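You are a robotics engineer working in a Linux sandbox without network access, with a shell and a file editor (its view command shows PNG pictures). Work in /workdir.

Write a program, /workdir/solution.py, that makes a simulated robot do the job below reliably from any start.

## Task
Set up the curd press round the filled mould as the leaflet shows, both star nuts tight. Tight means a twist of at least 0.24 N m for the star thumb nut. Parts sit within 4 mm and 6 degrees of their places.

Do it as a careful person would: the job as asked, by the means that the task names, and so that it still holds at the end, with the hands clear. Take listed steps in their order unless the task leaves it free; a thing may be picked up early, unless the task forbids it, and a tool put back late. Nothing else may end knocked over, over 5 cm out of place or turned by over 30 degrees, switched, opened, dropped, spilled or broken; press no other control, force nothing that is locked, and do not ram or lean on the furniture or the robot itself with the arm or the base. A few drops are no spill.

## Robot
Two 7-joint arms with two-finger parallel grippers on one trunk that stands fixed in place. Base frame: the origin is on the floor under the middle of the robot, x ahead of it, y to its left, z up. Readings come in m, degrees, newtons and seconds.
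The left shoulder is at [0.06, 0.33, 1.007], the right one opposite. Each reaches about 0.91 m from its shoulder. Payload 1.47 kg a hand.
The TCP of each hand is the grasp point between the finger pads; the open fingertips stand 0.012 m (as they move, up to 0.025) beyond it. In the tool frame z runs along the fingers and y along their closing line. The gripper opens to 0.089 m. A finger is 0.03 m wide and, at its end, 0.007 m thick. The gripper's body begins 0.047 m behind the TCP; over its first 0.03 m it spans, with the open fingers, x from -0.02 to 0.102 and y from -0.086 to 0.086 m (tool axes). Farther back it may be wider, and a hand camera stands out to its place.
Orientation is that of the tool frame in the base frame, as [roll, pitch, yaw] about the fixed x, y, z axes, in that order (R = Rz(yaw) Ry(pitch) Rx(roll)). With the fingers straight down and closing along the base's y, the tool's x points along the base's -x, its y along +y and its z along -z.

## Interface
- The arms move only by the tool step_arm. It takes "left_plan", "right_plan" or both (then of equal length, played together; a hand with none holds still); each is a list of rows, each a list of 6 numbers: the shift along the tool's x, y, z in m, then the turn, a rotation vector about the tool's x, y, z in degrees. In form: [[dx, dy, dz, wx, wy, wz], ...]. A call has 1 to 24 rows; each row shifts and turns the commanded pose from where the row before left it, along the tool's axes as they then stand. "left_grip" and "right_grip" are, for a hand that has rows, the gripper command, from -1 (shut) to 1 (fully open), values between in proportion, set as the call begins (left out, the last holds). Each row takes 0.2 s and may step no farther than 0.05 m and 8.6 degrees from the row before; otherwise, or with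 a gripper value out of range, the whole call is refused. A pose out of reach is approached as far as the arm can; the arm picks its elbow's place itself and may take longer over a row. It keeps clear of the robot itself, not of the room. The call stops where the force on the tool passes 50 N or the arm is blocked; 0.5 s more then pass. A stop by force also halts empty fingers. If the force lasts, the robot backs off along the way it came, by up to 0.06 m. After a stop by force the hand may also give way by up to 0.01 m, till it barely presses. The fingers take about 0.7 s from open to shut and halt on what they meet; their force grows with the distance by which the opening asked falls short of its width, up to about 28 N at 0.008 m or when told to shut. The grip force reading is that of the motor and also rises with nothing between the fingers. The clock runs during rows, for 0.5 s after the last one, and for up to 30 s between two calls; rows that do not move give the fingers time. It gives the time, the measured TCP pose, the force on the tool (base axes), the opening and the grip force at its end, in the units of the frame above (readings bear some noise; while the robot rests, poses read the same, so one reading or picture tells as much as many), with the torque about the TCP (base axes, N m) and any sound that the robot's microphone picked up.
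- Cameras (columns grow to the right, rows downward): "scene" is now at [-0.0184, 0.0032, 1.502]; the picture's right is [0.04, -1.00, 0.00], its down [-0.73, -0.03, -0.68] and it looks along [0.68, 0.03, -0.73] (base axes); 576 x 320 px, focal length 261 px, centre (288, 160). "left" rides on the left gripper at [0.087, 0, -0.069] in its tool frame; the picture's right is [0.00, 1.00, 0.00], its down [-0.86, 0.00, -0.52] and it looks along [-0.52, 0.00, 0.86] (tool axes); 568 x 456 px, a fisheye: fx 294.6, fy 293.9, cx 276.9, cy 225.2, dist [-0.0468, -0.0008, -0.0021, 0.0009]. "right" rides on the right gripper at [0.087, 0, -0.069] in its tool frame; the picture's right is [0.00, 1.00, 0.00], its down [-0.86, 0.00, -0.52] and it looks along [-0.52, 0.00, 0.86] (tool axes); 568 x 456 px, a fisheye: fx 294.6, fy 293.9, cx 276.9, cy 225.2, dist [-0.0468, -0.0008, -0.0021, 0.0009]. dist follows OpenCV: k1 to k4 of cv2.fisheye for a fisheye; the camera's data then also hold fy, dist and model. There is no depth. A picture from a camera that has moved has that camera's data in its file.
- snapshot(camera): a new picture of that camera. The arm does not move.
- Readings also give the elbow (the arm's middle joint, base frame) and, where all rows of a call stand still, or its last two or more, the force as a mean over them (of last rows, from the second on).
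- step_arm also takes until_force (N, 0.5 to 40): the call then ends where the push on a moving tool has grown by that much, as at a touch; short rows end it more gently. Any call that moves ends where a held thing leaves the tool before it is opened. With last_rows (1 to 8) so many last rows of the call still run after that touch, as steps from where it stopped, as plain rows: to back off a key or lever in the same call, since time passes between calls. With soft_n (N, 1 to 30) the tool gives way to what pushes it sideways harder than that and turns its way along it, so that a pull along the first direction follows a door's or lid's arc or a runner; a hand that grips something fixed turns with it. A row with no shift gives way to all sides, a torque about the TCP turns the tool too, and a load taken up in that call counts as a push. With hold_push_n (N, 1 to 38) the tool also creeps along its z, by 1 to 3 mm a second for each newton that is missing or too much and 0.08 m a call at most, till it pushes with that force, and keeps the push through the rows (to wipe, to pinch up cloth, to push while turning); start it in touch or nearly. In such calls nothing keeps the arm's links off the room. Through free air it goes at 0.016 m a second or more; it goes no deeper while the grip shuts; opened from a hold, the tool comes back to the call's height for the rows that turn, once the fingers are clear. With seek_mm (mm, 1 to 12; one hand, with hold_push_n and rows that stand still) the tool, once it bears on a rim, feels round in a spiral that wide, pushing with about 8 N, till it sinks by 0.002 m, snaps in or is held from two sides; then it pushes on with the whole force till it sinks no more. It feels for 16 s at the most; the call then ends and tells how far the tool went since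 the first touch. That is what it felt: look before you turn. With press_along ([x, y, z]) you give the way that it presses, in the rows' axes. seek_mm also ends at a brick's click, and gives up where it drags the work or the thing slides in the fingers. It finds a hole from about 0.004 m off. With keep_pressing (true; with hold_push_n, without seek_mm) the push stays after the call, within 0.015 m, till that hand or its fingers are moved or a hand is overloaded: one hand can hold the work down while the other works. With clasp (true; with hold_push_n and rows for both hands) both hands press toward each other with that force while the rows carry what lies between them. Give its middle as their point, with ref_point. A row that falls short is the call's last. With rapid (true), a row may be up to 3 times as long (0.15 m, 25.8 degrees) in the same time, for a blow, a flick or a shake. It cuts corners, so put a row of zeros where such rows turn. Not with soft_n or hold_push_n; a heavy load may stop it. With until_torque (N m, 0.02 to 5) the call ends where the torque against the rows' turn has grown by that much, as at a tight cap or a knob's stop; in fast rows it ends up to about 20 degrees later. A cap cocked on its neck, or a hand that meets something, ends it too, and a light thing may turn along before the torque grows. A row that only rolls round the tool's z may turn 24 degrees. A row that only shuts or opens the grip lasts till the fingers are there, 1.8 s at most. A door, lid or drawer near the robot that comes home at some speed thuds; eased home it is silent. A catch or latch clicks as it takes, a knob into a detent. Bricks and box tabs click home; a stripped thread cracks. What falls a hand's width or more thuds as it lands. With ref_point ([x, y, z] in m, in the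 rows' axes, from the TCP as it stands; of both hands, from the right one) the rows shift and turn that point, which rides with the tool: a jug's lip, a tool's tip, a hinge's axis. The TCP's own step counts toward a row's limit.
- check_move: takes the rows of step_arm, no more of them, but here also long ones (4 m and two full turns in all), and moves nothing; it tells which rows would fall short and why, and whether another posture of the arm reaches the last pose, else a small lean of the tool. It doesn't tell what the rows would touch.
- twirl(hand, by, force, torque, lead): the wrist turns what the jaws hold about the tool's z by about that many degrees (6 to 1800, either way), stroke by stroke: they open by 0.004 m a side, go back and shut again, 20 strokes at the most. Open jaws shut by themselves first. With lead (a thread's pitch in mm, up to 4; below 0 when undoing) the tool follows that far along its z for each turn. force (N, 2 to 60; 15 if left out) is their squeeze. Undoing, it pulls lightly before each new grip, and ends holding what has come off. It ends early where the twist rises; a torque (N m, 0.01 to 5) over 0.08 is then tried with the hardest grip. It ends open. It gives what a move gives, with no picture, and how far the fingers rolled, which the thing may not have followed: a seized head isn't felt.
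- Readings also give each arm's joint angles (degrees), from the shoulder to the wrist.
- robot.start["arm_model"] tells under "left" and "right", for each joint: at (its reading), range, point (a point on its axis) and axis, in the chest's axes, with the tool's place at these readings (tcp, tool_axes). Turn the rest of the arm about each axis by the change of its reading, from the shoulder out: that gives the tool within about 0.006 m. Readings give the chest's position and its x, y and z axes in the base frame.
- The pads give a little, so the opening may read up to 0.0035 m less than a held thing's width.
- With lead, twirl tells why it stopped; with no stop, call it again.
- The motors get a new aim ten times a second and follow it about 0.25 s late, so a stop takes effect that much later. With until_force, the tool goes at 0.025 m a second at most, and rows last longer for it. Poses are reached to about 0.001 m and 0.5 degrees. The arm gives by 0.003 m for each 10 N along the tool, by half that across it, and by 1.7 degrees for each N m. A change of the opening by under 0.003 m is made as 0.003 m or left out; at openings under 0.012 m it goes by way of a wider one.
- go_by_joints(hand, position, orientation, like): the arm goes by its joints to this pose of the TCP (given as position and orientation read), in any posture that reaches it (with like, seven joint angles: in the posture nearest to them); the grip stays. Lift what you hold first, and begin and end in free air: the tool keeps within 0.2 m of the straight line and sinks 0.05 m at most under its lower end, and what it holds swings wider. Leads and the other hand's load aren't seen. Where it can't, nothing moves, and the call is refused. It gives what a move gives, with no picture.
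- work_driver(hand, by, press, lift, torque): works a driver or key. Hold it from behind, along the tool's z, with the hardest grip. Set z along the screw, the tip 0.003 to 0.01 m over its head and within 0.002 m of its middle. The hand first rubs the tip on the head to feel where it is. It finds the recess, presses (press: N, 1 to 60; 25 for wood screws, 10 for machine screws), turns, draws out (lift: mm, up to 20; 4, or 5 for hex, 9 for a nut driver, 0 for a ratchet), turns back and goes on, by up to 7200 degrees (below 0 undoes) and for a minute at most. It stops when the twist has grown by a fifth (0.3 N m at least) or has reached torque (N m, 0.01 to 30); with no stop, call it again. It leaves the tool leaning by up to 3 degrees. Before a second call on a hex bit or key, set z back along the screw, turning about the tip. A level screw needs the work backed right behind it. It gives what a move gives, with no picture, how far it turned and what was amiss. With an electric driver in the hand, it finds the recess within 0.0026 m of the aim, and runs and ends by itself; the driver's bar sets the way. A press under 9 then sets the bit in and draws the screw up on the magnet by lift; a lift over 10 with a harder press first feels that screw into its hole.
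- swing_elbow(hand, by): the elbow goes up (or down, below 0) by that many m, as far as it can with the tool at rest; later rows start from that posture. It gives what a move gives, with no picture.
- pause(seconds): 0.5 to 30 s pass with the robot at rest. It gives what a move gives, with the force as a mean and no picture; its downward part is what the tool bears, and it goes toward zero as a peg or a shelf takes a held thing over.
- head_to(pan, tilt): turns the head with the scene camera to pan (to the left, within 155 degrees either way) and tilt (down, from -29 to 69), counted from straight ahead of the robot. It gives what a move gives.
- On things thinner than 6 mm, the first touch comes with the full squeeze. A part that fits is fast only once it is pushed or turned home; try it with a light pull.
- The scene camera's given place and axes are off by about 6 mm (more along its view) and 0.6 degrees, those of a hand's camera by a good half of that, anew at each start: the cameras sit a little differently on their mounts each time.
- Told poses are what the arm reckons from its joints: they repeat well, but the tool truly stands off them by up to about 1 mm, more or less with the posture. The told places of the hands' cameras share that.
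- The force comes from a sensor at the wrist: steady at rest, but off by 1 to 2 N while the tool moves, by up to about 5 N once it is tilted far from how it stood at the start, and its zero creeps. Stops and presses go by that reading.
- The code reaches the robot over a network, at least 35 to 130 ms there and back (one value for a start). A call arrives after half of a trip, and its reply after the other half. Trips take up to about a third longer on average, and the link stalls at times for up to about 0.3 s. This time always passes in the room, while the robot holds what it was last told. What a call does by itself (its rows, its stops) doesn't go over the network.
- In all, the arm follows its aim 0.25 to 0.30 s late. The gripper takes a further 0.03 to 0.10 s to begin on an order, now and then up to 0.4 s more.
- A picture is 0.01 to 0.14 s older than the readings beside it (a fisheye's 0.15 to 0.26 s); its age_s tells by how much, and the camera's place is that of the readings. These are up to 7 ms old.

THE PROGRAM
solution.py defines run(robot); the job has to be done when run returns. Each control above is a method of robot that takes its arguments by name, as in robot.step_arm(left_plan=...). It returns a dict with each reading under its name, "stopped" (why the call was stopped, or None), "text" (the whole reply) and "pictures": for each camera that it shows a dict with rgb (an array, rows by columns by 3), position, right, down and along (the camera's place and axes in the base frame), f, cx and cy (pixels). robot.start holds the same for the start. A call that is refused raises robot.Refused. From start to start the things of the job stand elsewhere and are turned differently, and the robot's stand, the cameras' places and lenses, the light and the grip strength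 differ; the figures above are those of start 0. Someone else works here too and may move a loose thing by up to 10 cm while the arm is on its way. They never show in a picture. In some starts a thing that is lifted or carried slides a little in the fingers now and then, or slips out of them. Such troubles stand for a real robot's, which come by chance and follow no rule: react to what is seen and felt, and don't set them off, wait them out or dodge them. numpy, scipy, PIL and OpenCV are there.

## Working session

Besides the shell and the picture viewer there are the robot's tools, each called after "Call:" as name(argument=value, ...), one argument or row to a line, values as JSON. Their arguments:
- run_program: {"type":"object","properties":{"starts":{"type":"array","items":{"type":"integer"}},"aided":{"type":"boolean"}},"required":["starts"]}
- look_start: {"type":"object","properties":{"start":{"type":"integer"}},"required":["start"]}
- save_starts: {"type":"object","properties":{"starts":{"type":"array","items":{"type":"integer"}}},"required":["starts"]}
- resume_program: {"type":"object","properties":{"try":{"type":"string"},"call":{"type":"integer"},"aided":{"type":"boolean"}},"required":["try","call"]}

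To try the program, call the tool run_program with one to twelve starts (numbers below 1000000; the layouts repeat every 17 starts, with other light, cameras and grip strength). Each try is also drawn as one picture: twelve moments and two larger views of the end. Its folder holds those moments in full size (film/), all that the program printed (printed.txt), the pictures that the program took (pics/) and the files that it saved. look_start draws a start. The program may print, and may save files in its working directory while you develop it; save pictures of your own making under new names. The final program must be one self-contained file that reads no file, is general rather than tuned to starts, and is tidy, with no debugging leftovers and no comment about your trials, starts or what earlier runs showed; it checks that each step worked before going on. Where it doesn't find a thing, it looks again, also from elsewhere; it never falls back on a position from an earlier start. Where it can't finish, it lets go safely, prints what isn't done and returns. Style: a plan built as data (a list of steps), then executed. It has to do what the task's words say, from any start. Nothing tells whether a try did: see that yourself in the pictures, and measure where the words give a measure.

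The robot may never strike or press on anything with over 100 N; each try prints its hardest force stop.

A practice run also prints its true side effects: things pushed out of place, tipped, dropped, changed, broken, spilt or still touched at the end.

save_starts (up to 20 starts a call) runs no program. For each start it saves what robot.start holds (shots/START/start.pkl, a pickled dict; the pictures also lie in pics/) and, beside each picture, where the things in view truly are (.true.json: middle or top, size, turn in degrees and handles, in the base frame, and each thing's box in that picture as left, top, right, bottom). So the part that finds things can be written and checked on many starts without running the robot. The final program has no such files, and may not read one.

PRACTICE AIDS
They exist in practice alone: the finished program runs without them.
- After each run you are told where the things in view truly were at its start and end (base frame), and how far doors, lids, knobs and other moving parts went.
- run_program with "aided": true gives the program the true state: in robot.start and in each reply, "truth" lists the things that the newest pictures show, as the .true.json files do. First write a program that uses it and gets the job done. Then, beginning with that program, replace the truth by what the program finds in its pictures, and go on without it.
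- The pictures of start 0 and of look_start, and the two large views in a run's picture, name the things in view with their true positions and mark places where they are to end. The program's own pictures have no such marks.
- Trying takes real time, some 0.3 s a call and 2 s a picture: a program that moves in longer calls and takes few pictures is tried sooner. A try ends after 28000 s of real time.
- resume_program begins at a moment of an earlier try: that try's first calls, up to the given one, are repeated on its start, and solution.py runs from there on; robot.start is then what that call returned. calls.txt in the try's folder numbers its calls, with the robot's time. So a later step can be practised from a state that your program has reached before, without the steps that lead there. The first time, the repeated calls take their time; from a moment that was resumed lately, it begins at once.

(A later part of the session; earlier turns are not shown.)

```bash
cd /workdir; ls; cat lib0.py; cat cam0.py; cat truth.py; cat kin.py; cat mont.py
```

```text
cam0.py
kin.py
lib0.py
mont.py
pics
runs
shots
solution.py
start0
t.py
truth.py
v
import numpy as np, pickle
from scipy.spatial.transform import Rotation as Rot
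DOWN=np.diag([-1.,1,-1])
def Rz(a): return Rot.from_euler('z',a,degrees=True).as_matrix()
def Ry(a): return Rot.from_euler('y',a,degrees=True).as_matrix()
def Rx(a): return Rot.from_euler('x',a,degrees=True).as_matrix()
CAMP=np.array([0.087,0,-0.069]); CAMA=np.array([-0.5165,0,0.8563])
class B:
    def __init__(s,robot): s.r=robot; s.last=robot.start; s.n=0; s.shots=[]
    def pose(s,h): return np.array(s.last[h+'_position']),Rot.from_euler('xyz',s.last[h+'_orientation'],degrees=True).as_matrix()
    def rows(s,h,p,R,step=0.04,turn=7):
        p0,R0=s.pose(h); rv=Rot.from_matrix(R0.T@R).as_rotvec()
        n=max(1,int(np.ceil(max(np.linalg.norm(p-p0)/step,np.degrees(np.linalg.norm(rv))/turn))))
        out=[];Rc=R0
        for i in range(n):
            out.append([*map(float,Rc.T@(p-p0)/n),*map(float,np.degrees(rv/n))]); Rc=Rc@Rot.from_rotvec(rv/n).as_matrix()
        return out
    def go(s,h,p,R,grip=None,step=0.04,turn=7,**kw):
        rows=s.rows(h,np.array(p,float),R,step,turn)
        while rows:
            a={h+'_plan':rows[:24]}; rows=rows[24:]
            if grip is not None: a[h+'_grip']=grip
            s.last=s.r.step_arm(**a,**kw)
            if s.last['stopped']: print('STOP',s.last['stopped']); break
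        q,Q=s.pose(h)
        print('go',h,np.round(p,4),'err mm',np.round((q-p)*1e3,1),'deg',np.round(np.degrees(Rot.from_matrix(Q@R.T).as_rotvec()),1),'F',s.last[h+'_force'],'J',s.last[h+'_joint angles'],'t',s.last['time'], list(s.last.get('pictures',{})))
    def snap(s,c,tag=''):
        s.r.pause(seconds=0.5)
        r=s.r.snapshot(camera=c); s.last={**s.last,**r}
        s.shots.append((tag,c,r['pictures'][c],{k:v for k,v in s.last.items() if k!='pictures'}))
        pickle.dump(s.shots,open('shots.pkl','wb'))
        return r['pictures'][c]
    def look(s,h,target,dist,yaw,pitch,tag=''):
        R=Rz(yaw)@Ry(-pitch)@DOWN
        p=np.array(target)-R@CAMA*dist-R@CAMP
        s.go(h,p,R); return s.snap(h,tag)
SH={'left':np.array([0.06,0.33,1.007]),'right':np.array([0.06,-0.33,1.007])}
def ori(heading,tilt=0,toward=None):
    """camera side points to heading; fingers lean by tilt toward azimuth `toward`"""
    R=Rz(heading+180)@DOWN
    if toward is None: toward=heading
    return Rz(toward)@Ry(-tilt)@Rz(-toward)@R
def az(h,p): return np.degrees(np.arctan2(p[1]-SH[h][1],p[0]-SH[h][0]))
def wrap(a): return (a+180)%360-180
def home(b,h,p,heading):
    a=az(h,p); sg=1 if h=='right' else -1
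    like=[sg*a,0,0,100,0,80,-sg*wrap(heading-a)]
    b.last=b.r.go_by_joints(hand=h,position=list(map(float,p)),orientation=list(map(float,Rot.from_matrix(ori(heading)).as_euler('xyz',degrees=True))),like=list(map(float,like)))
    print('home',h,b.last[h+'_joint angles'],b.last['time'],b.last['stopped'])
def look2(b,h,target,dist,R,tag=''):
    b.go(h,np.array(target)-R@CAMA*dist-R@CAMP,R); return b.snap(h,tag)
def grip(b,h,g,n=1):
    b.last=b.r.step_arm(**{h+'_plan':[[0]*6]*n,h+'_grip':g}); print('grip',g,b.last[h+'_opening'],b.last[h+'_grasp_force'],b.last[h+'_position'],b.last[h+'_force'],b.last['time'])
def T(b,name): return [t for t in b.r.start['truth'] if t['name']==name]
def G(w): return float(np.clip(w/0.089*2-1,-1,1))
def touch(b,h,d,f=3,step=0.003):
    p,R=b.pose(h); n=int(np.ceil(d/step)); v=R.T@[0,0,-d/n]
    b.last=b.r.step_arm(**{h+'_plan':[[*map(float,v),0,0,0]]*n},until_force=f)
    print('touch',b.last[h+'_position'],b.last[h+'_force'],b.last[h+'_opening'],b.last['stopped'],b.last['time'])
    return np.array(b.last[h+'_position'])
import numpy as np,cv2,pickle
from scipy.spatial.transform import Rotation as Rot
from scipy.optimize import least_squares
np.set_printoptions(precision=4,suppress=True,linewidth=160)
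class Cam:
    def __init__(s,pic,corr=np.zeros(6)):
        s.pic=pic;s.rgb=pic['rgb']
        R=np.array([pic['right'],pic['down'],pic['along']],float).T
        U,_,V=np.linalg.svd(R);R=U@V
        s.p=np.array(pic['position'])+R@corr[:3];s.R=R@Rot.from_rotvec(corr[3:]).as_matrix()
        s.f=np.array([pic['f'],pic.get('fy',pic['f'])]);s.c=np.array([pic['cx'],pic['cy']]);s.k=pic.get('dist')
    def proj(s,P):
        q=(np.asarray(P,float)-s.p)@s.R
        if s.k is None: return q[...,:2]/q[...,2:]*s.f+s.c
        r=np.maximum(np.hypot(q[...,0],q[...,1]),1e-9);t=np.arctan2(r,q[...,2]);t2=t*t;k=s.k
        return q[...,:2]*(t*(1+t2*(k[0]+t2*(k[1]+t2*(k[2]+t2*k[3]))))/r)[...,None]*s.f+s.c
    def ray(s,uv):
        m=(np.asarray(uv,float)-s.c)/s.f
        if s.k is None: q=np.concatenate([m,np.ones(m.shape[:-1]+(1,))],-1)
        else:
            d=np.maximum(np.linalg.norm(m,axis=-1),1e-9);t=d.copy();k=s.k
            for _ in range(10): t2=t*t;t=d/(1+t2*(k[0]+t2*(k[1]+t2*(k[2]+t2*k[3]))))
            q=np.concatenate([m*(np.sin(t)/d)[...,None],np.cos(t)[...,None]],-1)
        q=q@s.R.T;return q/np.linalg.norm(q,axis=-1,keepdims=True)
    def at(s,uv,z):
        d=s.ray(uv);return s.p+d*((z-s.p[2])/d[...,2])[...,None]
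    def ortho(s,c,z,half,res,yaw=0):
        hx,hy=(half,half) if np.isscalar(half) else half
        a=np.arange(-hx,hx+1e-9,res);b=np.arange(-hy,hy+1e-9,res);A,Bb=np.meshgrid(a,-b)
        cs,sn=np.cos(np.radians(yaw)),np.sin(np.radians(yaw))
        P=np.stack([c[0]+A*cs-Bb*sn,c[1]+A*sn+Bb*cs,0*A+z],-1);uv=s.proj(P).astype(np.float32)
        return cv2.remap(s.rgb,uv[...,0],uv[...,1],cv2.INTER_CUBIC),P
def tri(cams,uvs):
    A=np.zeros((3,3));b=np.zeros(3)
    for c,u in zip(cams,uvs):
        d=c.ray(u);M=np.eye(3)-np.outer(d,d);A+=M;b+=M@c.p
    return np.linalg.solve(A,b)
def ba(pics,z=0.77,verbose=True):
    sift=cv2.SIFT_create(contrastThreshold=0.015);F=[]
    for p in pics:
        c=Cam(p);im,P=c.ortho([0.72,-0.02],z,(0.3,0.5),0.0007)
        k,d=sift.detectAndCompute(cv2.cvtColor(im,cv2.COLOR_RGB2GRAY),None)
        xy=np.array([q.pt for q in k]);W=np.c_[0.42+xy[:,0]*0.0007,0.48-xy[:,1]*0.0007,np.full(len(xy),z)]
        F.append((W,c.proj(W),d))
    M=[]
    for i in range(len(F)):
        for j in range(i):
            for m,n in cv2.BFMatcher().knnMatch(F[i][2],F[j][2],k=2):
                if m.distance<0.75*n.distance and np.linalg.norm(F[i][0][m.queryIdx]-F[j][0][m.trainIdx])<0.04: M.append((i,j,*F[i][1][m.queryIdx],*F[j][1][m.trainIdx]))
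    M=np.array(M);I=M[:,0].astype(int);J=M[:,1].astype(int)
    def res(x):
        C=[Cam(p,x) for p in pics];da=np.zeros((len(M),3));db=da.copy()
        for i,c in enumerate(C): da[I==i]=c.ray(M[I==i,2:4]);db[J==i]=c.ray(M[J==i,4:6])
        P=np.array([c.p for c in C]);n=np.cross(da,db);n/=np.linalg.norm(n,axis=1,keepdims=True)
        return np.r_[((P[I]-P[J])*n).sum(1)/0.0004,x[:3]/0.003,x[3:]/0.006]
    r=least_squares(res,np.zeros(6),loss='cauchy',x_scale=1e-3)
    if verbose: print(len(M),'mm',r.x[:3]*1e3,'deg',np.degrees(r.x[3:]),'med',np.median(abs(res(0*r.x)))*0.4,np.median(abs(r.fun))*0.4)
    return r.x
import json,pickle,sys
def truth(s):
    seen={}
    for c in ('scene','right','left'):
        for t in json.load(open(f'shots/{s}/pics/000_{c}.true.json'))['things']:
            seen[(t['name'],tuple(t['centre']))]=t
    return sorted(seen.values(),key=lambda t:t['name'])
if __name__=='__main__':
  for s in range(17):
    st=pickle.load(open(f'shots/{s}/start.pkl','rb'))
    print('== start',s,st['left_position'],st['right_position'],st['head pan, tilt'],st['chest position'])
    for t in truth(s):
        print('  ',t['name'].ljust(16),t['centre'],t['size'],t['yaw'],t['tilt'],t['foot_top_z'],{k:v for k,v in t.items() if k not in('name','centre','size','yaw','tilt','foot_top_z','box')} or '')
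import numpy as np,pickle
from scipy.spatial.transform import Rotation as Rot
from lib0 import *
def fk(m,q,pts=False):
    R=np.eye(3);t=np.zeros(3);P=[];A=[]
    for a0,p,ax,a in zip(m['at'],m['point'],m['axis'],q):
        p=np.array(p);ax=np.array(ax);P.append(R@p+t);A.append(R@ax)
        Q=Rot.from_rotvec(ax/np.linalg.norm(ax)*np.radians(a-a0)).as_matrix()
        t=R@(p-Q@p)+t;R=R@Q
    o=(R@np.array(m['tcp'])+t+[0,0,1.007],R@np.array(m['tool_axes']).T)
    return (*o,np.array(P)+[0,0,1.007],np.array(A)) if pts else o
if __name__=='__main__':
    np.set_printoptions(precision=4,suppress=True)
    for s in range(17):
        st=pickle.load(open(f'shots/{s}/start.pkl','rb'))
        print(s,st['left_joint angles'],st['right_joint angles'],[ (st['pictures'][c]['f'],st['pictures'][c]['cx'],st['pictures'][c]['cy']) for c in('scene','left','right')],st['pictures']['left']['dist'])
    for h in('left','right'):
        m=st['arm_model'][h]
        p,R,P,A=fk(m,np.zeros(7),True);print(h,p,'\n',R,'\n',np.hstack([P,A]))
        print([ (e,round(np.linalg.norm(fk(m,[0,0,0,e,0,0,0],True)[2][4]-P[0]),4)) for e in (0,10,19,25,30,35,40,50)])
        pic=st['pictures'][h];R=Rot.from_euler('xyz',st[h+'_orientation'],degrees=True).as_matrix()
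        print(R.T@(pic['position']-st[h+'_position']),R.T@pic['along'],R.T@pic['right'])
import pickle,cv2,numpy as np,sys
def mont(ims,cols,out='v/a.png',scale=1.0,labels=None):
    h=max(i.shape[0] for i in ims);w=max(i.shape[1] for i in ims)
    rows=(len(ims)+cols-1)//cols;M=np.zeros((rows*h,cols*w,3),np.uint8)
    for k,i in enumerate(ims):
        y,x=k//cols*h,k%cols*w;M[y:y+i.shape[0],x:x+i.shape[1]]=i
        cv2.putText(M,str(labels[k] if labels else k),(x+4,y+18),0,0.6,(255,255,0),2)
    if scale!=1:M=cv2.resize(M,None,fx=scale,fy=scale,interpolation=cv2.INTER_CUBIC if scale>1 else cv2.INTER_AREA)
    cv2.imwrite(out,M[...,::-1])
if __name__=='__main__':
    S=pickle.load(open(sys.argv[1]+'/shots.pkl','rb'))
    idx=eval(sys.argv[2]);idx=list(idx)
    mont([S[i][2]['rgb'] for i in idx],int(sys.argv[3]),sys.argv[4] if len(sys.argv)>4 else 'v/a.png',float(sys.argv[5]) if len(sys.argv)>5 else 1,[f'{i} {S[i][0]}' for i in idx])
```

```bash
cd /workdir; python3 truth.py; ls runs; ls runs/006_start15; head -c 3000 runs/006_start15/calls.txt
```

```text
== start 0 [0.3847, 0.0737, 1.1034] [0.379, -0.2661, 1.1033] [2.1, 47.0] [-0.0002, -0.0001, 1.0072]
   brass collar     [0.593, -0.01, 0.768] [0.018, 0.018, 0.014] 34.0 0 [0.761, 0.775] 
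   brass collar     [0.554, -0.284, 0.768] [0.018, 0.018, 0.014] -16.0 0 [0.761, 0.775] 
   cheese mould     [0.75, 0.198, 0.793] [0.085, 0.085, 0.065] -90.0 0 [0.761, 0.826] 
   cross bar        [0.665, -0.228, 0.782] [0.24, 0.032, 0.018] 0.0 0 [0.773, 0.791] 
   draining stand   [0.736, 0.331, 0.772] [0.099, 0.099, 0.022] 121.0 0 [0.761, 0.783] 
   follower disc    [0.72, -0.305, 0.778] [0.076, 0.076, 0.034] -90.0 0 [0.761, 0.795] 
   press base       [0.733, 0.0, 0.854] [0.25, 0.16, 0.186] -90.0 0 [0.761, 0.947] 
   pressure block   [0.758, -0.411, 0.782] [0.042, 0.042, 0.042] -167.0 0 [0.761, 0.803] 
   star thumb nut   [0.606, -0.338, 0.77] [0.036, 0.036, 0.018] 175.0 0 [0.761, 0.779] 
   star thumb nut   [0.696, -0.413, 0.77] [0.036, 0.036, 0.018] -20.0 0 [0.761, 0.779] 
   whey tray        [0.605, 0.225, 0.769] [0.14, 0.12, 0.016] -90.0 0 [0.761, 0.777] 
== start 1 [0.4611, 0.0409, 1.0309] [0.4083, -0.4156, 1.0882] [-4.4, 45.6] [0.0, 0.0001, 1.007]
   brass collar     [0.615, -0.4, 0.768] [0.018, 0.018, 0.014] -90.0 0 [0.761, 0.775] 
   brass collar     [0.59, -0.445, 0.768] [0.018, 0.018, 0.014] 37.0 0 [0.761, 0.775] 
   cheese mould     [0.761, 0.099, 0.793] [0.085, 0.085, 0.065] -76.0 0 [0.761, 0.826] 
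   cross bar        [0.715, -0.328, 0.782] [0.24, 0.032, 0.018] 0.0 0 [0.773, 0.791] 
   dairy board      [0.75, -0.12, 0.761] [0.79, 0.33, 0.023] -90.0 0 [0.75, 0.773] 
   draining stand   [0.671, 0.267, 0.772] [0.099, 0.099, 0.022] 170.0 0 [0.761, 0.783] 
   follower disc    [0.77, -0.405, 0.778] [0.076, 0.076, 0.034] -90.0 0 [0.761, 0.795] 
   press base       [0.721, -0.108, 0.854] [0.25, 0.16, 0.186] 162.0 0 [0.761, 0.947] 
   pressure block   [0.794, -0.501, 0.782] [0.042, 0.042, 0.042] 26.0 0 [0.761, 0.803] 
   star thumb nut   [0.68, -0.4, 0.77] [0.036, 0.036, 0.018] -90.0 0 [0.761, 0.779] 
   star thumb nut   [0.64, -0.493, 0.77] [0.036, 0.036, 0.018] 167.0 0 [0.761, 0.779] 
   whey tray        [0.655, 0.125, 0.769] [0.14, 0.12, 0.016] -90.0 0 [0.761, 0.777] 
== start 2 [0.4584, 0.063, 0.9897] [0.3843, -0.2568, 1.1082] [0.1, 47.3] [-0.0, -0.0002, 1.007]
   brass collar     [0.549, -0.045, 0.768] [0.018, 0.018, 0.014] -102.0 0 [0.761, 0.775] 
   brass collar     [0.557, -0.15, 0.768] [0.018, 0.018, 0.014] 147.0 0 [0.761, 0.775] 
   cheese mould     [0.75, 0.198, 0.793] [0.085, 0.085, 0.065] -90.0 0 [0.761, 0.826] 
   cross bar        [0.665, -0.228, 0.782] [0.24, 0.032, 0.018] 0.0 0 [0.773, 0.791] 
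   dairy board      [0.7, -0.02, 0.761] [0.79, 0.33, 0.023] -90.0 0 [0.75, 0.773] 
   draining stand   [0.711, 0.379, 0.771] [0.099, 0.099, 0.022] 48.0 13 [0.745, 0.797] 
   follower disc    [0.72, -0.305, 0.778] [0.076, 0.076, 0.034] -90.0 0 [0.761, 0.795] 
   press base       [0.685, -0.022, 0.854] [0.25, 0.16, 0.186] -179.0 0 [0.761, 0.947] 
   pressure block   [0.734, -0.388, 0.782] [0.042, 0.042, 0.042] -24.0 0 [0.761, 0.803] 
   star thumb nut   [0.595, -0.355, 0.77] [0.036, 0.036, 0.018] 169.0 0 [0.761, 0.779] 
   star thumb nut   [0.607, -0.426, 0.761] [0.036, 0.036, 0.018] 32.0 16 [0.746, 0.776] 
   whey tray        [0.605, 0.225, 0.769] [0.14, 0.12, 0.016] -90.0 0 [0.761, 0.777] 
== start 3 [0.4545, 0.0872, 1.0282] [0.37, -0.2777, 1.1107] [1.6, 48.1] [0.0001, 0.0001, 1.007]
   brass collar     [0.545, -0.164, 0.768] [0.018, 0.018, 0.014] -98.0 0 [0.761, 0.775] 
   brass collar     [0.545, -0.311, 0.768] [0.018, 0.018, 0.014] -134.0 0 [0.761, 0.775] 
   cheese mould     [0.678, 0.169, 0.793] [0.085, 0.085, 0.065] -1.0 0 [0.761, 0.826] 
   cross bar        [0.665, -0.228, 0.782] [0.24, 0.032, 0.018] 0.0 0 [0.773, 0.791] 
   dairy board      [0.7, -0.02, 0.761] [0.79, 0.33, 0.023] -90.0 0 [0.75, 0.773] 
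   draining stand   [0.774, 0.381, 0.771] [0.099, 0.099, 0.022] -12.0 12 [0.748, 0.794] 
   follower disc    [0.72, -0.305, 0.778] [0.076, 0.076, 0.034] -90.0 0 [0.761, 0.795] 
   press base       [0.719, -0.045, 0.854] [0.25, 0.16, 0.186] -114.0 0 [0.761, 0.947] 
   pressure block   [0.606, -0.431, 0.777] [0.042, 0.042, 0.042] 144.0 22 [0.747, 0.808] 
   star thumb nut   [0.63, -0.3, 0.77] [0.036, 0.036, 0.018] -90.0 0 [0.761, 0.779] 
   star thumb nut   [0.741, -0.395, 0.77] [0.036, 0.036, 0.018] 28.0 0 [0.761, 0.779] 
   whey tray        [0.597, 0.343, 0.769] [0.14, 0.12, 0.016] 2.0 0 [0.761, 0.777] 
== start 4 [0.3727, 0.1208, 1.1147] [0.311, -0.642, 1.072] [3.0, 38.6] [0.0, -0.0001, 1.007]
   brass collar     [0.543, -0.172, 0.768] [0.018, 0.018, 0.014] 38.0 0 [0.761, 0.775] 
   brass collar     [0.588, -0.167, 0.768] [0.018, 0.018, 0.014] -124.0 0 [0.761, 0.775] 
   cheese mould     [0.75, 0.198, 0.793] [0.085, 0.085, 0.065] -90.0 0 [0.761, 0.826] 
   cross bar        [0.665, -0.228, 0.782] [0.24, 0.032, 0.018] 0.0 0 [0.773, 0.791] 
   draining stand   [0.735, 0.32, 0.772] [0.099, 0.099, 0.022] -90.0 0 [0.761, 0.783] 
   follower disc    [0.72, -0.305, 0.778] [0.076, 0.076, 0.034] -90.0 0 [0.761, 0.795] 
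   press base       [0.688, 0.053, 0.854] [0.25, 0.16, 0.186] -1.0 0 [0.761, 0.947] 
   pressure block   [0.736, -0.383, 0.782] [0.042, 0.042, 0.042] -69.0 0 [0.761, 0.803] 
   star thumb nut   [0.654, -0.406, 0.77] [0.036, 0.036, 0.018] 64.0 0 [0.761, 0.779] 
   star thumb nut   [0.593, -0.402, 0.77] [0.036, 0.036, 0.018] 100.0 0 [0.761, 0.779] 
   whey tray        [0.583, 0.238, 0.769] [0.14, 0.12, 0.016] 83.0 0 [0.761, 0.777] 
== start 5 [0.4473, 0.1191, 1.0251] [0.4332, -0.2488, 1.0639] [-4.4, 47.1] [-0.0001, 0.0001, 1.0072]
   brass collar     [0.579, -0.177, 0.768] [0.018, 0.018, 0.014] 154.0 0 [0.761, 0.775] 
   brass collar     [0.662, -0.234, 0.768] [0.018, 0.018, 0.014] 174.0 0 [0.761, 0.775] 
   cheese mould     [0.716, 0.174, 0.793] [0.085, 0.085, 0.065] -170.0 0 [0.761, 0.826] 
   cross bar        [0.665, -0.278, 0.782] [0.24, 0.032, 0.018] 0.0 0 [0.773, 0.791] 
   dairy board      [0.7, -0.07, 0.761] [0.79, 0.33, 0.023] -90.0 0 [0.75, 0.773] 
   draining stand   [0.687, 0.332, 0.771] [0.099, 0.099, 0.022] 56.0 12 [0.746, 0.796] 
   follower disc    [0.72, -0.355, 0.778] [0.076, 0.076, 0.034] -90.0 0 [0.761, 0.795] 
   press base       [0.713, -0.019, 0.854] [0.25, 0.16, 0.186] -179.0 0 [0.761, 0.947] 
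   pressure block   [0.692, -0.46, 0.782] [0.042, 0.042, 0.042] 158.0 0 [0.761, 0.803] 
   star thumb nut   [0.63, -0.35, 0.77] [0.036, 0.036, 0.018] -90.0 0 [0.761, 0.779] 
   star thumb nut   [0.759, -0.452, 0.77] [0.036, 0.036, 0.018] -136.0 0 [0.761, 0.779] 
   whey tray        [0.605, 0.175, 0.769] [0.14, 0.12, 0.016] -90.0 0 [0.761, 0.777] 
== start 6 [0.4385, 0.1485, 1.0657] [0.4056, -0.2231, 1.0706] [3.2, 48.1] [0.0, 0.0, 1.0071]
   brass collar     [0.541, -0.364, 0.768] [0.018, 0.018, 0.014] 85.0 0 [0.761, 0.775] 
   brass collar     [0.565, -0.32, 0.768] [0.018, 0.018, 0.014] -90.0 0 [0.761, 0.775] 
   cheese mould     [0.729, 0.222, 0.793] [0.085, 0.085, 0.065] 45.0 0 [0.761, 0.826] 
   cross bar        [0.665, -0.178, 0.782] [0.24, 0.032, 0.018] 0.0 0 [0.773, 0.791] 
   dairy board      [0.7, 0.03, 0.761] [0.79, 0.33, 0.023] -90.0 0 [0.75, 0.773] 
   draining stand   [0.735, 0.37, 0.772] [0.099, 0.099, 0.022] -90.0 0 [0.761, 0.783] 
   follower disc    [0.72, -0.255, 0.778] [0.076, 0.076, 0.034] -90.0 0 [0.761, 0.795] 
   press base       [0.672, 0.036, 0.854] [0.25, 0.16, 0.186] 17.0 0 [0.761, 0.947] 
   pressure block   [0.781, -0.345, 0.782] [0.042, 0.042, 0.042] -158.0 0 [0.761, 0.803] 
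   star thumb nut   [0.679, -0.342, 0.77] [0.036, 0.036, 0.018] -51.0 0 [0.761, 0.779] 
   star thumb nut   [0.62, -0.377, 0.761] [0.036, 0.036, 0.018] -22.0 15 [0.746, 0.776] 
   whey tray        [0.605, 0.275, 0.769] [0.14, 0.12, 0.016] -90.0 0 [0.761, 0.777] 
== start 7 [0.3854, 0.0737, 1.1069] [0.4304, -0.3641, 1.0417] [-2.9, 47.3] [0.0, 0.0001, 1.007]
   brass collar     [0.553, -0.318, 0.768] [0.018, 0.018, 0.014] 17.0 0 [0.761, 0.775] 
   brass collar     [0.576, -0.426, 0.761] [0.018, 0.018, 0.014] -6.0 39 [0.75, 0.772] 
   cheese mould     [0.75, 0.198, 0.793] [0.085, 0.085, 0.065] -90.0 0 [0.761, 0.826] 
   cross bar        [0.665, -0.228, 0.782] [0.24, 0.032, 0.018] 0.0 0 [0.773, 0.791] 
   draining stand   [0.803, 0.381, 0.771] [0.099, 0.099, 0.022] 128.0 12 [0.746, 0.796] 
   follower disc    [0.751, -0.312, 0.778] [0.076, 0.076, 0.034] -16.0 0 [0.761, 0.795] 
   press base       [0.693, -0.037, 0.854] [0.25, 0.16, 0.186] -122.0 0 [0.761, 0.947] 
   pressure block   [0.741, -0.407, 0.782] [0.042, 0.042, 0.042] -170.0 0 [0.761, 0.803] 
   star thumb nut   [0.693, -0.424, 0.765] [0.036, 0.036, 0.018] -20.0 44 [0.742, 0.788] 
   star thumb nut   [0.632, -0.34, 0.77] [0.036, 0.036, 0.018] 28.0 0 [0.761, 0.779] 
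   whey tray        [0.605, 0.225, 0.769] [0.14, 0.12, 0.016] -90.0 0 [0.761, 0.777] 
== start 8 [0.383, 0.081, 1.1171] [0.3705, -0.2768, 1.1069] [3.8, 49.3] [0.0001, 0.0, 1.007]
   brass collar     [0.548, -0.187, 0.768] [0.018, 0.018, 0.014] -15.0 0 [0.761, 0.775] 
   brass collar     [0.546, -0.368, 0.768] [0.018, 0.018, 0.014] -11.0 0 [0.761, 0.775] 
   cheese mould     [0.75, 0.198, 0.793] [0.085, 0.085, 0.065] -90.0 0 [0.761, 0.826] 
   cross bar        [0.665, -0.228, 0.782] [0.24, 0.032, 0.018] 0.0 0 [0.773, 0.791] 
   draining stand   [0.577, 0.101, 0.772] [0.099, 0.099, 0.022] -159.0 0 [0.761, 0.783] 
   follower disc    [0.72, -0.305, 0.778] [0.076, 0.076, 0.034] -90.0 0 [0.761, 0.795] 
   press base       [0.7, -0.071, 0.854] [0.25, 0.16, 0.186] -2.0 0 [0.761, 0.947] 
   pressure block   [0.78, -0.386, 0.782] [0.042, 0.042, 0.042] 3.0 0 [0.761, 0.803] 
   star thumb nut   [0.605, -0.316, 0.77] [0.036, 0.036, 0.018] 114.0 0 [0.761, 0.779] 
   star thumb nut   [0.587, -0.381, 0.77] [0.036, 0.036, 0.018] 39.0 0 [0.761, 0.779] 
   whey tray        [0.59, 0.249, 0.769] [0.14, 0.12, 0.016] -88.0 0 [0.761, 0.777] 
== start 9 [0.3909, 0.0296, 1.0942] [0.2535, -0.6813, 1.0375] [-6.4, 47.9] [0.0001, 0.0, 1.0072]
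   brass collar     [0.61, -0.247, 0.768] [0.018, 0.018, 0.014] -105.0 0 [0.761, 0.775] 
   brass collar     [0.55, -0.392, 0.768] [0.018, 0.018, 0.014] 2.0 0 [0.761, 0.775] 
   cheese mould     [0.75, 0.098, 0.793] [0.085, 0.085, 0.065] -90.0 0 [0.761, 0.826] 
   cross bar        [0.665, -0.328, 0.782] [0.24, 0.032, 0.018] 0.0 0 [0.773, 0.791] 
   draining stand   [0.728, 0.21, 0.772] [0.099, 0.099, 0.022] 5.0 0 [0.761, 0.783] 
   follower disc    [0.72, -0.405, 0.778] [0.076, 0.076, 0.034] -90.0 0 [0.761, 0.795] 
   press base       [0.67, -0.081, 0.854] [0.25, 0.16, 0.186] -14.0 0 [0.761, 0.947] 
   pressure block   [0.67, -0.554, 0.771] [0.042, 0.042, 0.042] 172.0 90 [0.749, 0.793] 
   star thumb nut   [0.597, -0.456, 0.77] [0.036, 0.036, 0.018] 117.0 0 [0.761, 0.779] 
   star thumb nut   [0.744, -0.481, 0.77] [0.036, 0.036, 0.018] -152.0 0 [0.761, 0.779] 
   whey tray        [0.575, 0.183, 0.769] [0.14, 0.12, 0.016] -1.0 0 [0.761, 0.777] 
== start 10 [0.4501, 0.1093, 1.0241] [0.3938, -0.2424, 1.0416] [-4.9, 47.6] [0.0, 0.0, 1.0069]
   brass collar     [0.551, -0.106, 0.768] [0.018, 0.018, 0.014] -80.0 0 [0.761, 0.775] 
   brass collar     [0.582, -0.171, 0.768] [0.018, 0.018, 0.014] 163.0 0 [0.761, 0.775] 
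   cheese mould     [0.723, 0.304, 0.793] [0.085, 0.085, 0.065] -29.0 0 [0.761, 0.826] 
   cross bar        [0.665, -0.228, 0.782] [0.24, 0.032, 0.018] 0.0 0 [0.773, 0.791] 
   dairy board      [0.7, -0.02, 0.761] [0.79, 0.33, 0.023] -90.0 0 [0.75, 0.773] 
   draining stand   [0.563, 0.103, 0.772] [0.099, 0.099, 0.022] 7.0 0 [0.761, 0.783] 
   follower disc    [0.72, -0.305, 0.778] [0.076, 0.076, 0.034] -90.0 0 [0.761, 0.795] 
   press base       [0.733, 0.0, 0.854] [0.25, 0.16, 0.186] -90.0 0 [0.761, 0.947] 
   pressure block   [0.602, -0.39, 0.782] [0.042, 0.042, 0.042] -1.0 0 [0.761, 0.803] 
   star thumb nut   [0.769, -0.381, 0.77] [0.036, 0.036, 0.018] 60.0 0 [0.761, 0.779] 
   star thumb nut   [0.594, -0.311, 0.77] [0.036, 0.036, 0.018] 172.0 0 [0.761, 0.779] 
   whey tray        [0.591, 0.252, 0.769] [0.14, 0.12, 0.016] 91.0 0 [0.761, 0.777] 
== start 11 [0.3795, 0.0958, 1.1179] [0.4177, -0.3706, 1.0848] [-1.9, 45.8] [0.0, 0.0, 1.0071]
   brass collar     [0.572, -0.228, 0.768] [0.018, 0.018, 0.014] -29.0 0 [0.761, 0.775] 
   brass collar     [0.667, -0.22, 0.768] [0.018, 0.018, 0.014] -120.0 0 [0.761, 0.775] 
   cheese mould     [0.75, 0.148, 0.793] [0.085, 0.085, 0.065] -90.0 0 [0.761, 0.826] 
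   cross bar        [0.665, -0.278, 0.782] [0.24, 0.032, 0.018] 0.0 0 [0.773, 0.791] 
   draining stand   [0.718, 0.289, 0.772] [0.099, 0.099, 0.022] -179.0 0 [0.761, 0.783] 
   follower disc    [0.72, -0.355, 0.778] [0.076, 0.076, 0.034] -90.0 0 [0.761, 0.795] 
   press base       [0.64, -0.053, 0.854] [0.25, 0.16, 0.186] -95.0 0 [0.761, 0.947] 
   pressure block   [0.761, -0.508, 0.771] [0.042, 0.042, 0.042] -178.0 90 [0.749, 0.793] 
   star thumb nut   [0.625, -0.416, 0.77] [0.036, 0.036, 0.018] -1.0 0 [0.761, 0.779] 
   star thumb nut   [0.629, -0.476, 0.761] [0.036, 0.036, 0.018] -60.0 16 [0.746, 0.776] 
   whey tray        [0.605, 0.175, 0.769] [0.14, 0.12, 0.016] -90.0 0 [0.761, 0.777] 
== start 12 [0.3834, 0.0821, 1.0769] [0.4076, -0.345, 1.0347] [-2.4, 46.0] [-0.0001, 0.0, 1.007]
   brass collar     [0.563, -0.428, 0.759] [0.018, 0.018, 0.014] 179.0 90 [0.746, 0.772] 
   brass collar     [0.564, -0.371, 0.768] [0.018, 0.018, 0.014] -91.0 0 [0.761, 0.775] 
   cheese mould     [0.717, 0.144, 0.793] [0.085, 0.085, 0.065] 27.0 0 [0.761, 0.826] 
   cross bar        [0.665, -0.228, 0.782] [0.24, 0.032, 0.018] 0.0 0 [0.773, 0.791] 
   draining stand   [0.73, 0.384, 0.77] [0.099, 0.099, 0.022] 176.0 11 [0.749, 0.791] 
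   follower disc    [0.72, -0.305, 0.778] [0.076, 0.076, 0.034] -90.0 0 [0.761, 0.795] 
   press base       [0.617, -0.061, 0.854] [0.25, 0.16, 0.186] -97.0 0 [0.761, 0.947] 
   pressure block   [0.734, -0.395, 0.782] [0.042, 0.042, 0.042] 118.0 0 [0.761, 0.803] 
   star thumb nut   [0.63, -0.3, 0.77] [0.036, 0.036, 0.018] -90.0 0 [0.761, 0.779] 
   star thumb nut   [0.591, -0.358, 0.77] [0.036, 0.036, 0.018] -177.0 0 [0.761, 0.779] 
   whey tray        [0.605, 0.225, 0.769] [0.14, 0.12, 0.016] -90.0 0 [0.761, 0.777] 
== start 13 [0.3889, 0.045, 1.0532] [0.4599, -0.3012, 1.0404] [1.0, 38.0] [0.0, -0.0001, 1.007]
   brass collar     [0.553, -0.276, 0.768] [0.018, 0.018, 0.014] 177.0 0 [0.761, 0.775] 
   brass collar     [0.556, -0.341, 0.768] [0.018, 0.018, 0.014] -123.0 0 [0.761, 0.775] 
   cheese mould     [0.75, 0.198, 0.793] [0.085, 0.085, 0.065] -90.0 0 [0.761, 0.826] 
   cross bar        [0.665, -0.228, 0.782] [0.24, 0.032, 0.018] 0.0 0 [0.773, 0.791] 
   dairy board      [0.7, -0.02, 0.761] [0.79, 0.33, 0.023] -90.0 0 [0.75, 0.773] 
   draining stand   [0.724, 0.351, 0.772] [0.099, 0.099, 0.022] 67.0 0 [0.761, 0.783] 
   follower disc    [0.72, -0.305, 0.778] [0.076, 0.076, 0.034] -90.0 0 [0.761, 0.795] 
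   press base       [0.666, -0.015, 0.854] [0.25, 0.16, 0.186] 141.0 0 [0.761, 0.947] 
   pressure block   [0.772, -0.385, 0.782] [0.042, 0.042, 0.042] -80.0 0 [0.761, 0.803] 
   star thumb nut   [0.783, -0.315, 0.77] [0.036, 0.036, 0.018] -72.0 0 [0.761, 0.779] 
   star thumb nut   [0.654, -0.395, 0.77] [0.036, 0.036, 0.018] -74.0 0 [0.761, 0.779] 
   whey tray        [0.581, 0.322, 0.769] [0.14, 0.12, 0.016] 85.0 0 [0.761, 0.777] 
== start 14 [0.3798, 0.0963, 1.1162] [0.3268, -0.629, 1.1143] [4.8, 45.9] [0.0001, -0.0, 1.0071]
   brass collar     [0.587, -0.116, 0.768] [0.018, 0.018, 0.014] -82.0 0 [0.761, 0.775] 
   brass collar     [0.722, -0.13, 0.768] [0.018, 0.018, 0.014] -104.0 0 [0.761, 0.775] 
   cheese mould     [0.718, 0.239, 0.793] [0.085, 0.085, 0.065] 165.0 0 [0.761, 0.826] 
   cross bar        [0.665, -0.178, 0.782] [0.24, 0.032, 0.018] 0.0 0 [0.773, 0.791] 
   draining stand   [0.728, 0.42, 0.772] [0.099, 0.099, 0.022] 141.0 0 [0.761, 0.783] 
   follower disc    [0.72, -0.255, 0.778] [0.076, 0.076, 0.034] -90.0 0 [0.761, 0.795] 
   press base       [0.637, 0.033, 0.854] [0.25, 0.16, 0.186] -175.0 0 [0.761, 0.947] 
   pressure block   [0.72, -0.363, 0.782] [0.042, 0.042, 0.042] 16.0 0 [0.761, 0.803] 
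   star thumb nut   [0.63, -0.25, 0.77] [0.036, 0.036, 0.018] -90.0 0 [0.761, 0.779] 
   star thumb nut   [0.648, -0.364, 0.77] [0.036, 0.036, 0.018] 145.0 0 [0.761, 0.779] 
   whey tray        [0.605, 0.275, 0.769] [0.14, 0.12, 0.016] -90.0 0 [0.761, 0.777] 
== start 15 [0.4404, 0.1404, 1.0241] [0.3063, -0.6462, 1.0636] [4.3, 46.5] [-0.0001, 0.0002, 1.007]
   brass collar     [0.544, -0.409, 0.768] [0.018, 0.018, 0.014] 59.0 0 [0.761, 0.775] 
   brass collar     [0.615, -0.186, 0.768] [0.018, 0.018, 0.014] 150.0 0 [0.761, 0.775] 
   cheese mould     [0.716, 0.212, 0.793] [0.085, 0.085, 0.065] -68.0 0 [0.761, 0.826] 
   cross bar        [0.665, -0.228, 0.782] [0.24, 0.032, 0.018] 0.0 0 [0.773, 0.791] 
   dairy board      [0.7, -0.02, 0.761] [0.79, 0.33, 0.023] -90.0 0 [0.75, 0.773] 
   draining stand   [0.668, 0.382, 0.771] [0.099, 0.099, 0.022] 97.0 12 [0.749, 0.793] 
   follower disc    [0.72, -0.305, 0.778] [0.076, 0.076, 0.034] -90.0 0 [0.761, 0.795] 
   press base       [0.685, -0.006, 0.854] [0.25, 0.16, 0.186] 94.0 0 [0.761, 0.947] 
   pressure block   [0.753, -0.394, 0.782] [0.042, 0.042, 0.042] 23.0 0 [0.761, 0.803] 
   star thumb nut   [0.625, -0.335, 0.77] [0.036, 0.036, 0.018] -180.0 0 [0.761, 0.779] 
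   star thumb nut   [0.642, -0.4, 0.77] [0.036, 0.036, 0.018] -13.0 0 [0.761, 0.779] 
   whey tray        [0.605, 0.225, 0.769] [0.14, 0.12, 0.016] -90.0 0 [0.761, 0.777] 
== start 16 [0.4593, 0.057, 0.9885] [0.3359, -0.3181, 1.115] [-10.1, 47.0] [-0.0001, -0.0001, 1.0071]
   brass collar     [0.551, -0.497, 0.768] [0.018, 0.018, 0.014] -130.0 0 [0.761, 0.775] 
   brass collar     [0.612, -0.259, 0.768] [0.018, 0.018, 0.014] -125.0 0 [0.761, 0.775] 
   cheese mould     [0.709, 0.082, 0.793] [0.085, 0.085, 0.065] 93.0 0 [0.761, 0.826] 
   cross bar        [0.665, -0.328, 0.782] [0.24, 0.032, 0.018] 0.0 0 [0.773, 0.791] 
   dairy board      [0.7, -0.12, 0.761] [0.79, 0.33, 0.023] -90.0 0 [0.75, 0.773] 
   draining stand   [0.717, 0.231, 0.772] [0.099, 0.099, 0.022] -1.0 0 [0.761, 0.783] 
   follower disc    [0.72, -0.405, 0.778] [0.076, 0.076, 0.034] -90.0 0 [0.761, 0.795] 
   press base       [0.733, -0.1, 0.854] [0.25, 0.16, 0.186] -90.0 0 [0.761, 0.947] 
   pressure block   [0.714, -0.492, 0.782] [0.042, 0.042, 0.042] -40.0 0 [0.761, 0.803] 
   star thumb nut   [0.778, -0.462, 0.77] [0.036, 0.036, 0.018] 173.0 0 [0.761, 0.779] 
   star thumb nut   [0.568, -0.434, 0.77] [0.036, 0.036, 0.018] 73.0 0 [0.761, 0.779] 
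   whey tray        [0.605, 0.125, 0.769] [0.14, 0.12, 0.016] -90.0 0 [0.761, 0.777] 
002_start1
003_start0
004_start0
005_start15
006_start12
006_start15
006_start7
006_start9
007_start0
007_start1
007_start2
007_start3
007_start4
007_start5
007_start6
007_start7
007_start8
008_start10
008_start11
008_start12
008_start13
008_start14
008_start15
008_start16
008_start9
calls.txt
film
film.png
pics
printed.txt
shots.pkl
solution.py
1 3.7 s go_by_joints
2 7.2 s go_by_joints
3 10.1 s step_arm
4 11.1 s step_arm
5 12.2 s pause
6 12.2 s snapshot
7 13.9 s step_arm
8 15.9 s step_arm
9 17.0 s pause
10 17.1 s snapshot
11 18.9 s step_arm
12 20.7 s step_arm
13 22.3 s step_arm
14 24.3 s step_arm
15 27.9 s step_arm
16 29.0 s pause
17 29.1 s snapshot
18 30.9 s step_arm
19 32.0 s pause
20 32.0 s snapshot
21 34.5 s step_arm
22 36.5 s step_arm
23 38.7 s step_arm
24 40.4 s step_arm
25 43.0 s step_arm
26 44.8 s step_arm
27 45.9 s step_arm
28 48.3 s step_arm
29 49.5 s step_arm
30 53.0 s step_arm
31 54.8 s step_arm
32 55.9 s pause
33 55.9 s snapshot
34 58.4 s step_arm
35 59.4 s step_arm
36 60.5 s pause
37 60.6 s snapshot
38 62.4 s step_arm
39 64.6 s step_arm
40 66.2 s step_arm
41 67.9 s step_arm
42 71.5 s step_arm
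43 72.6 s pause
44 72.6 s snapshot
45 74.5 s step_arm
46 75.6 s pause
47 75.7 s snapshot
48 78.3 s step_arm
49 80.4 s step_arm
50 82.6 s step_arm
51 83.6 s step_arm
52 86.0 s step_arm
53 87.0 s step_arm
54 88.1 s step_arm
55 89.4 s step_arm
56 90.6 s step_arm
57 91.7 s pause
58 91.8 s snapshot
59 93.2 s step_arm
60 94.8 s step_arm
61 95.9 s pause
62 96.0 s snapshot
63 97.6 s step_arm
64 100.4 s step_arm
65 102.1 s step_arm
66 104.5 s step_arm
67 107.0 s step_arm
68 108.0 s pause
69 108.1 s snapshot
70 110.0 s step_arm
71 111.0 s pause
72 111.1 s snapshot
73 114.3 s step_arm
74 116.4 s step_arm
75 118.8 s step_arm
76 120.5 s step_arm
77 122.7 s step_arm
78 124.8 s step_arm
79 125.8 s step_arm
80 129.1 s step_arm
81 130.1 s step_arm
82 131.2 s pause
83 131.2 s snapshot
84 132.9 s step_arm
85 134.1 s step_arm
86 135.2 s pause
87 135.2 s snapshot
88 137.1 s step_arm
89 138.9 s step_arm
90 140.5 s step_arm
91 142.2 s step_arm
92 144.8 s step_arm
93 145.8 s pause
94 145.9 s snapshot
95 148.4 s step_arm
96 149.5 s pause
97 149.5 s snapshot
98 152.1 s step_arm
99 154.2 s step_arm
100 156.8 s step_arm
101 158.4 s step_arm
102 160.8 s step_arm
103 161.8 s step_arm
104 163.3 s step_arm
105 165.5 s step_arm
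106 166.6 s step_arm
107 167.6 s pause
108 167.7 s snapshot
109 170.2 s step_arm
110 171.2 s step_arm
111 172.3 s pause
112 172.3 s snapshot
113 173.7 s step_arm
114 175.7 s step_arm
115 177.3 s step_arm
116 179.0 s step_arm
117 181.6 s step_arm
118 182.7 s pause
119 182.8 s snapshot
120 184.6 s step_arm
121 185.7 s pause
122 185.7 s snapshot
123 188.3 s step_arm
124 190.3 s step_arm
125 193.4 s step_arm
126 194.4 s step_arm
127 196.2 s step_arm
128 198.3 s step_arm
129 199.3 s step_arm
130 202.5 s step_arm
131 203.6 s step_arm
132 204.6 s pause
133 204.7 s snapshot
134 206.4 s step_arm
135 207.6 s step_arm
136 208.7 s pause
137 208.7 s snapshot
138 210.4 s step_arm
139 212.4 s step_arm
140 214.0 s step_arm
141 215.6 s step_arm
142 218.7 s step_arm
143 219.8 s pause
144 219.8 s snapshot
145 222.5 s step_arm
146 223.6 s pause
147 223.6 s snapshot
148 226.1 s step_arm
149 229.1 s step_arm
150 232.1 s step_arm
151 233.1 s step_arm
152 235.4 s step_arm
153 236.4 s step_arm
154 238.3 s step_arm
```

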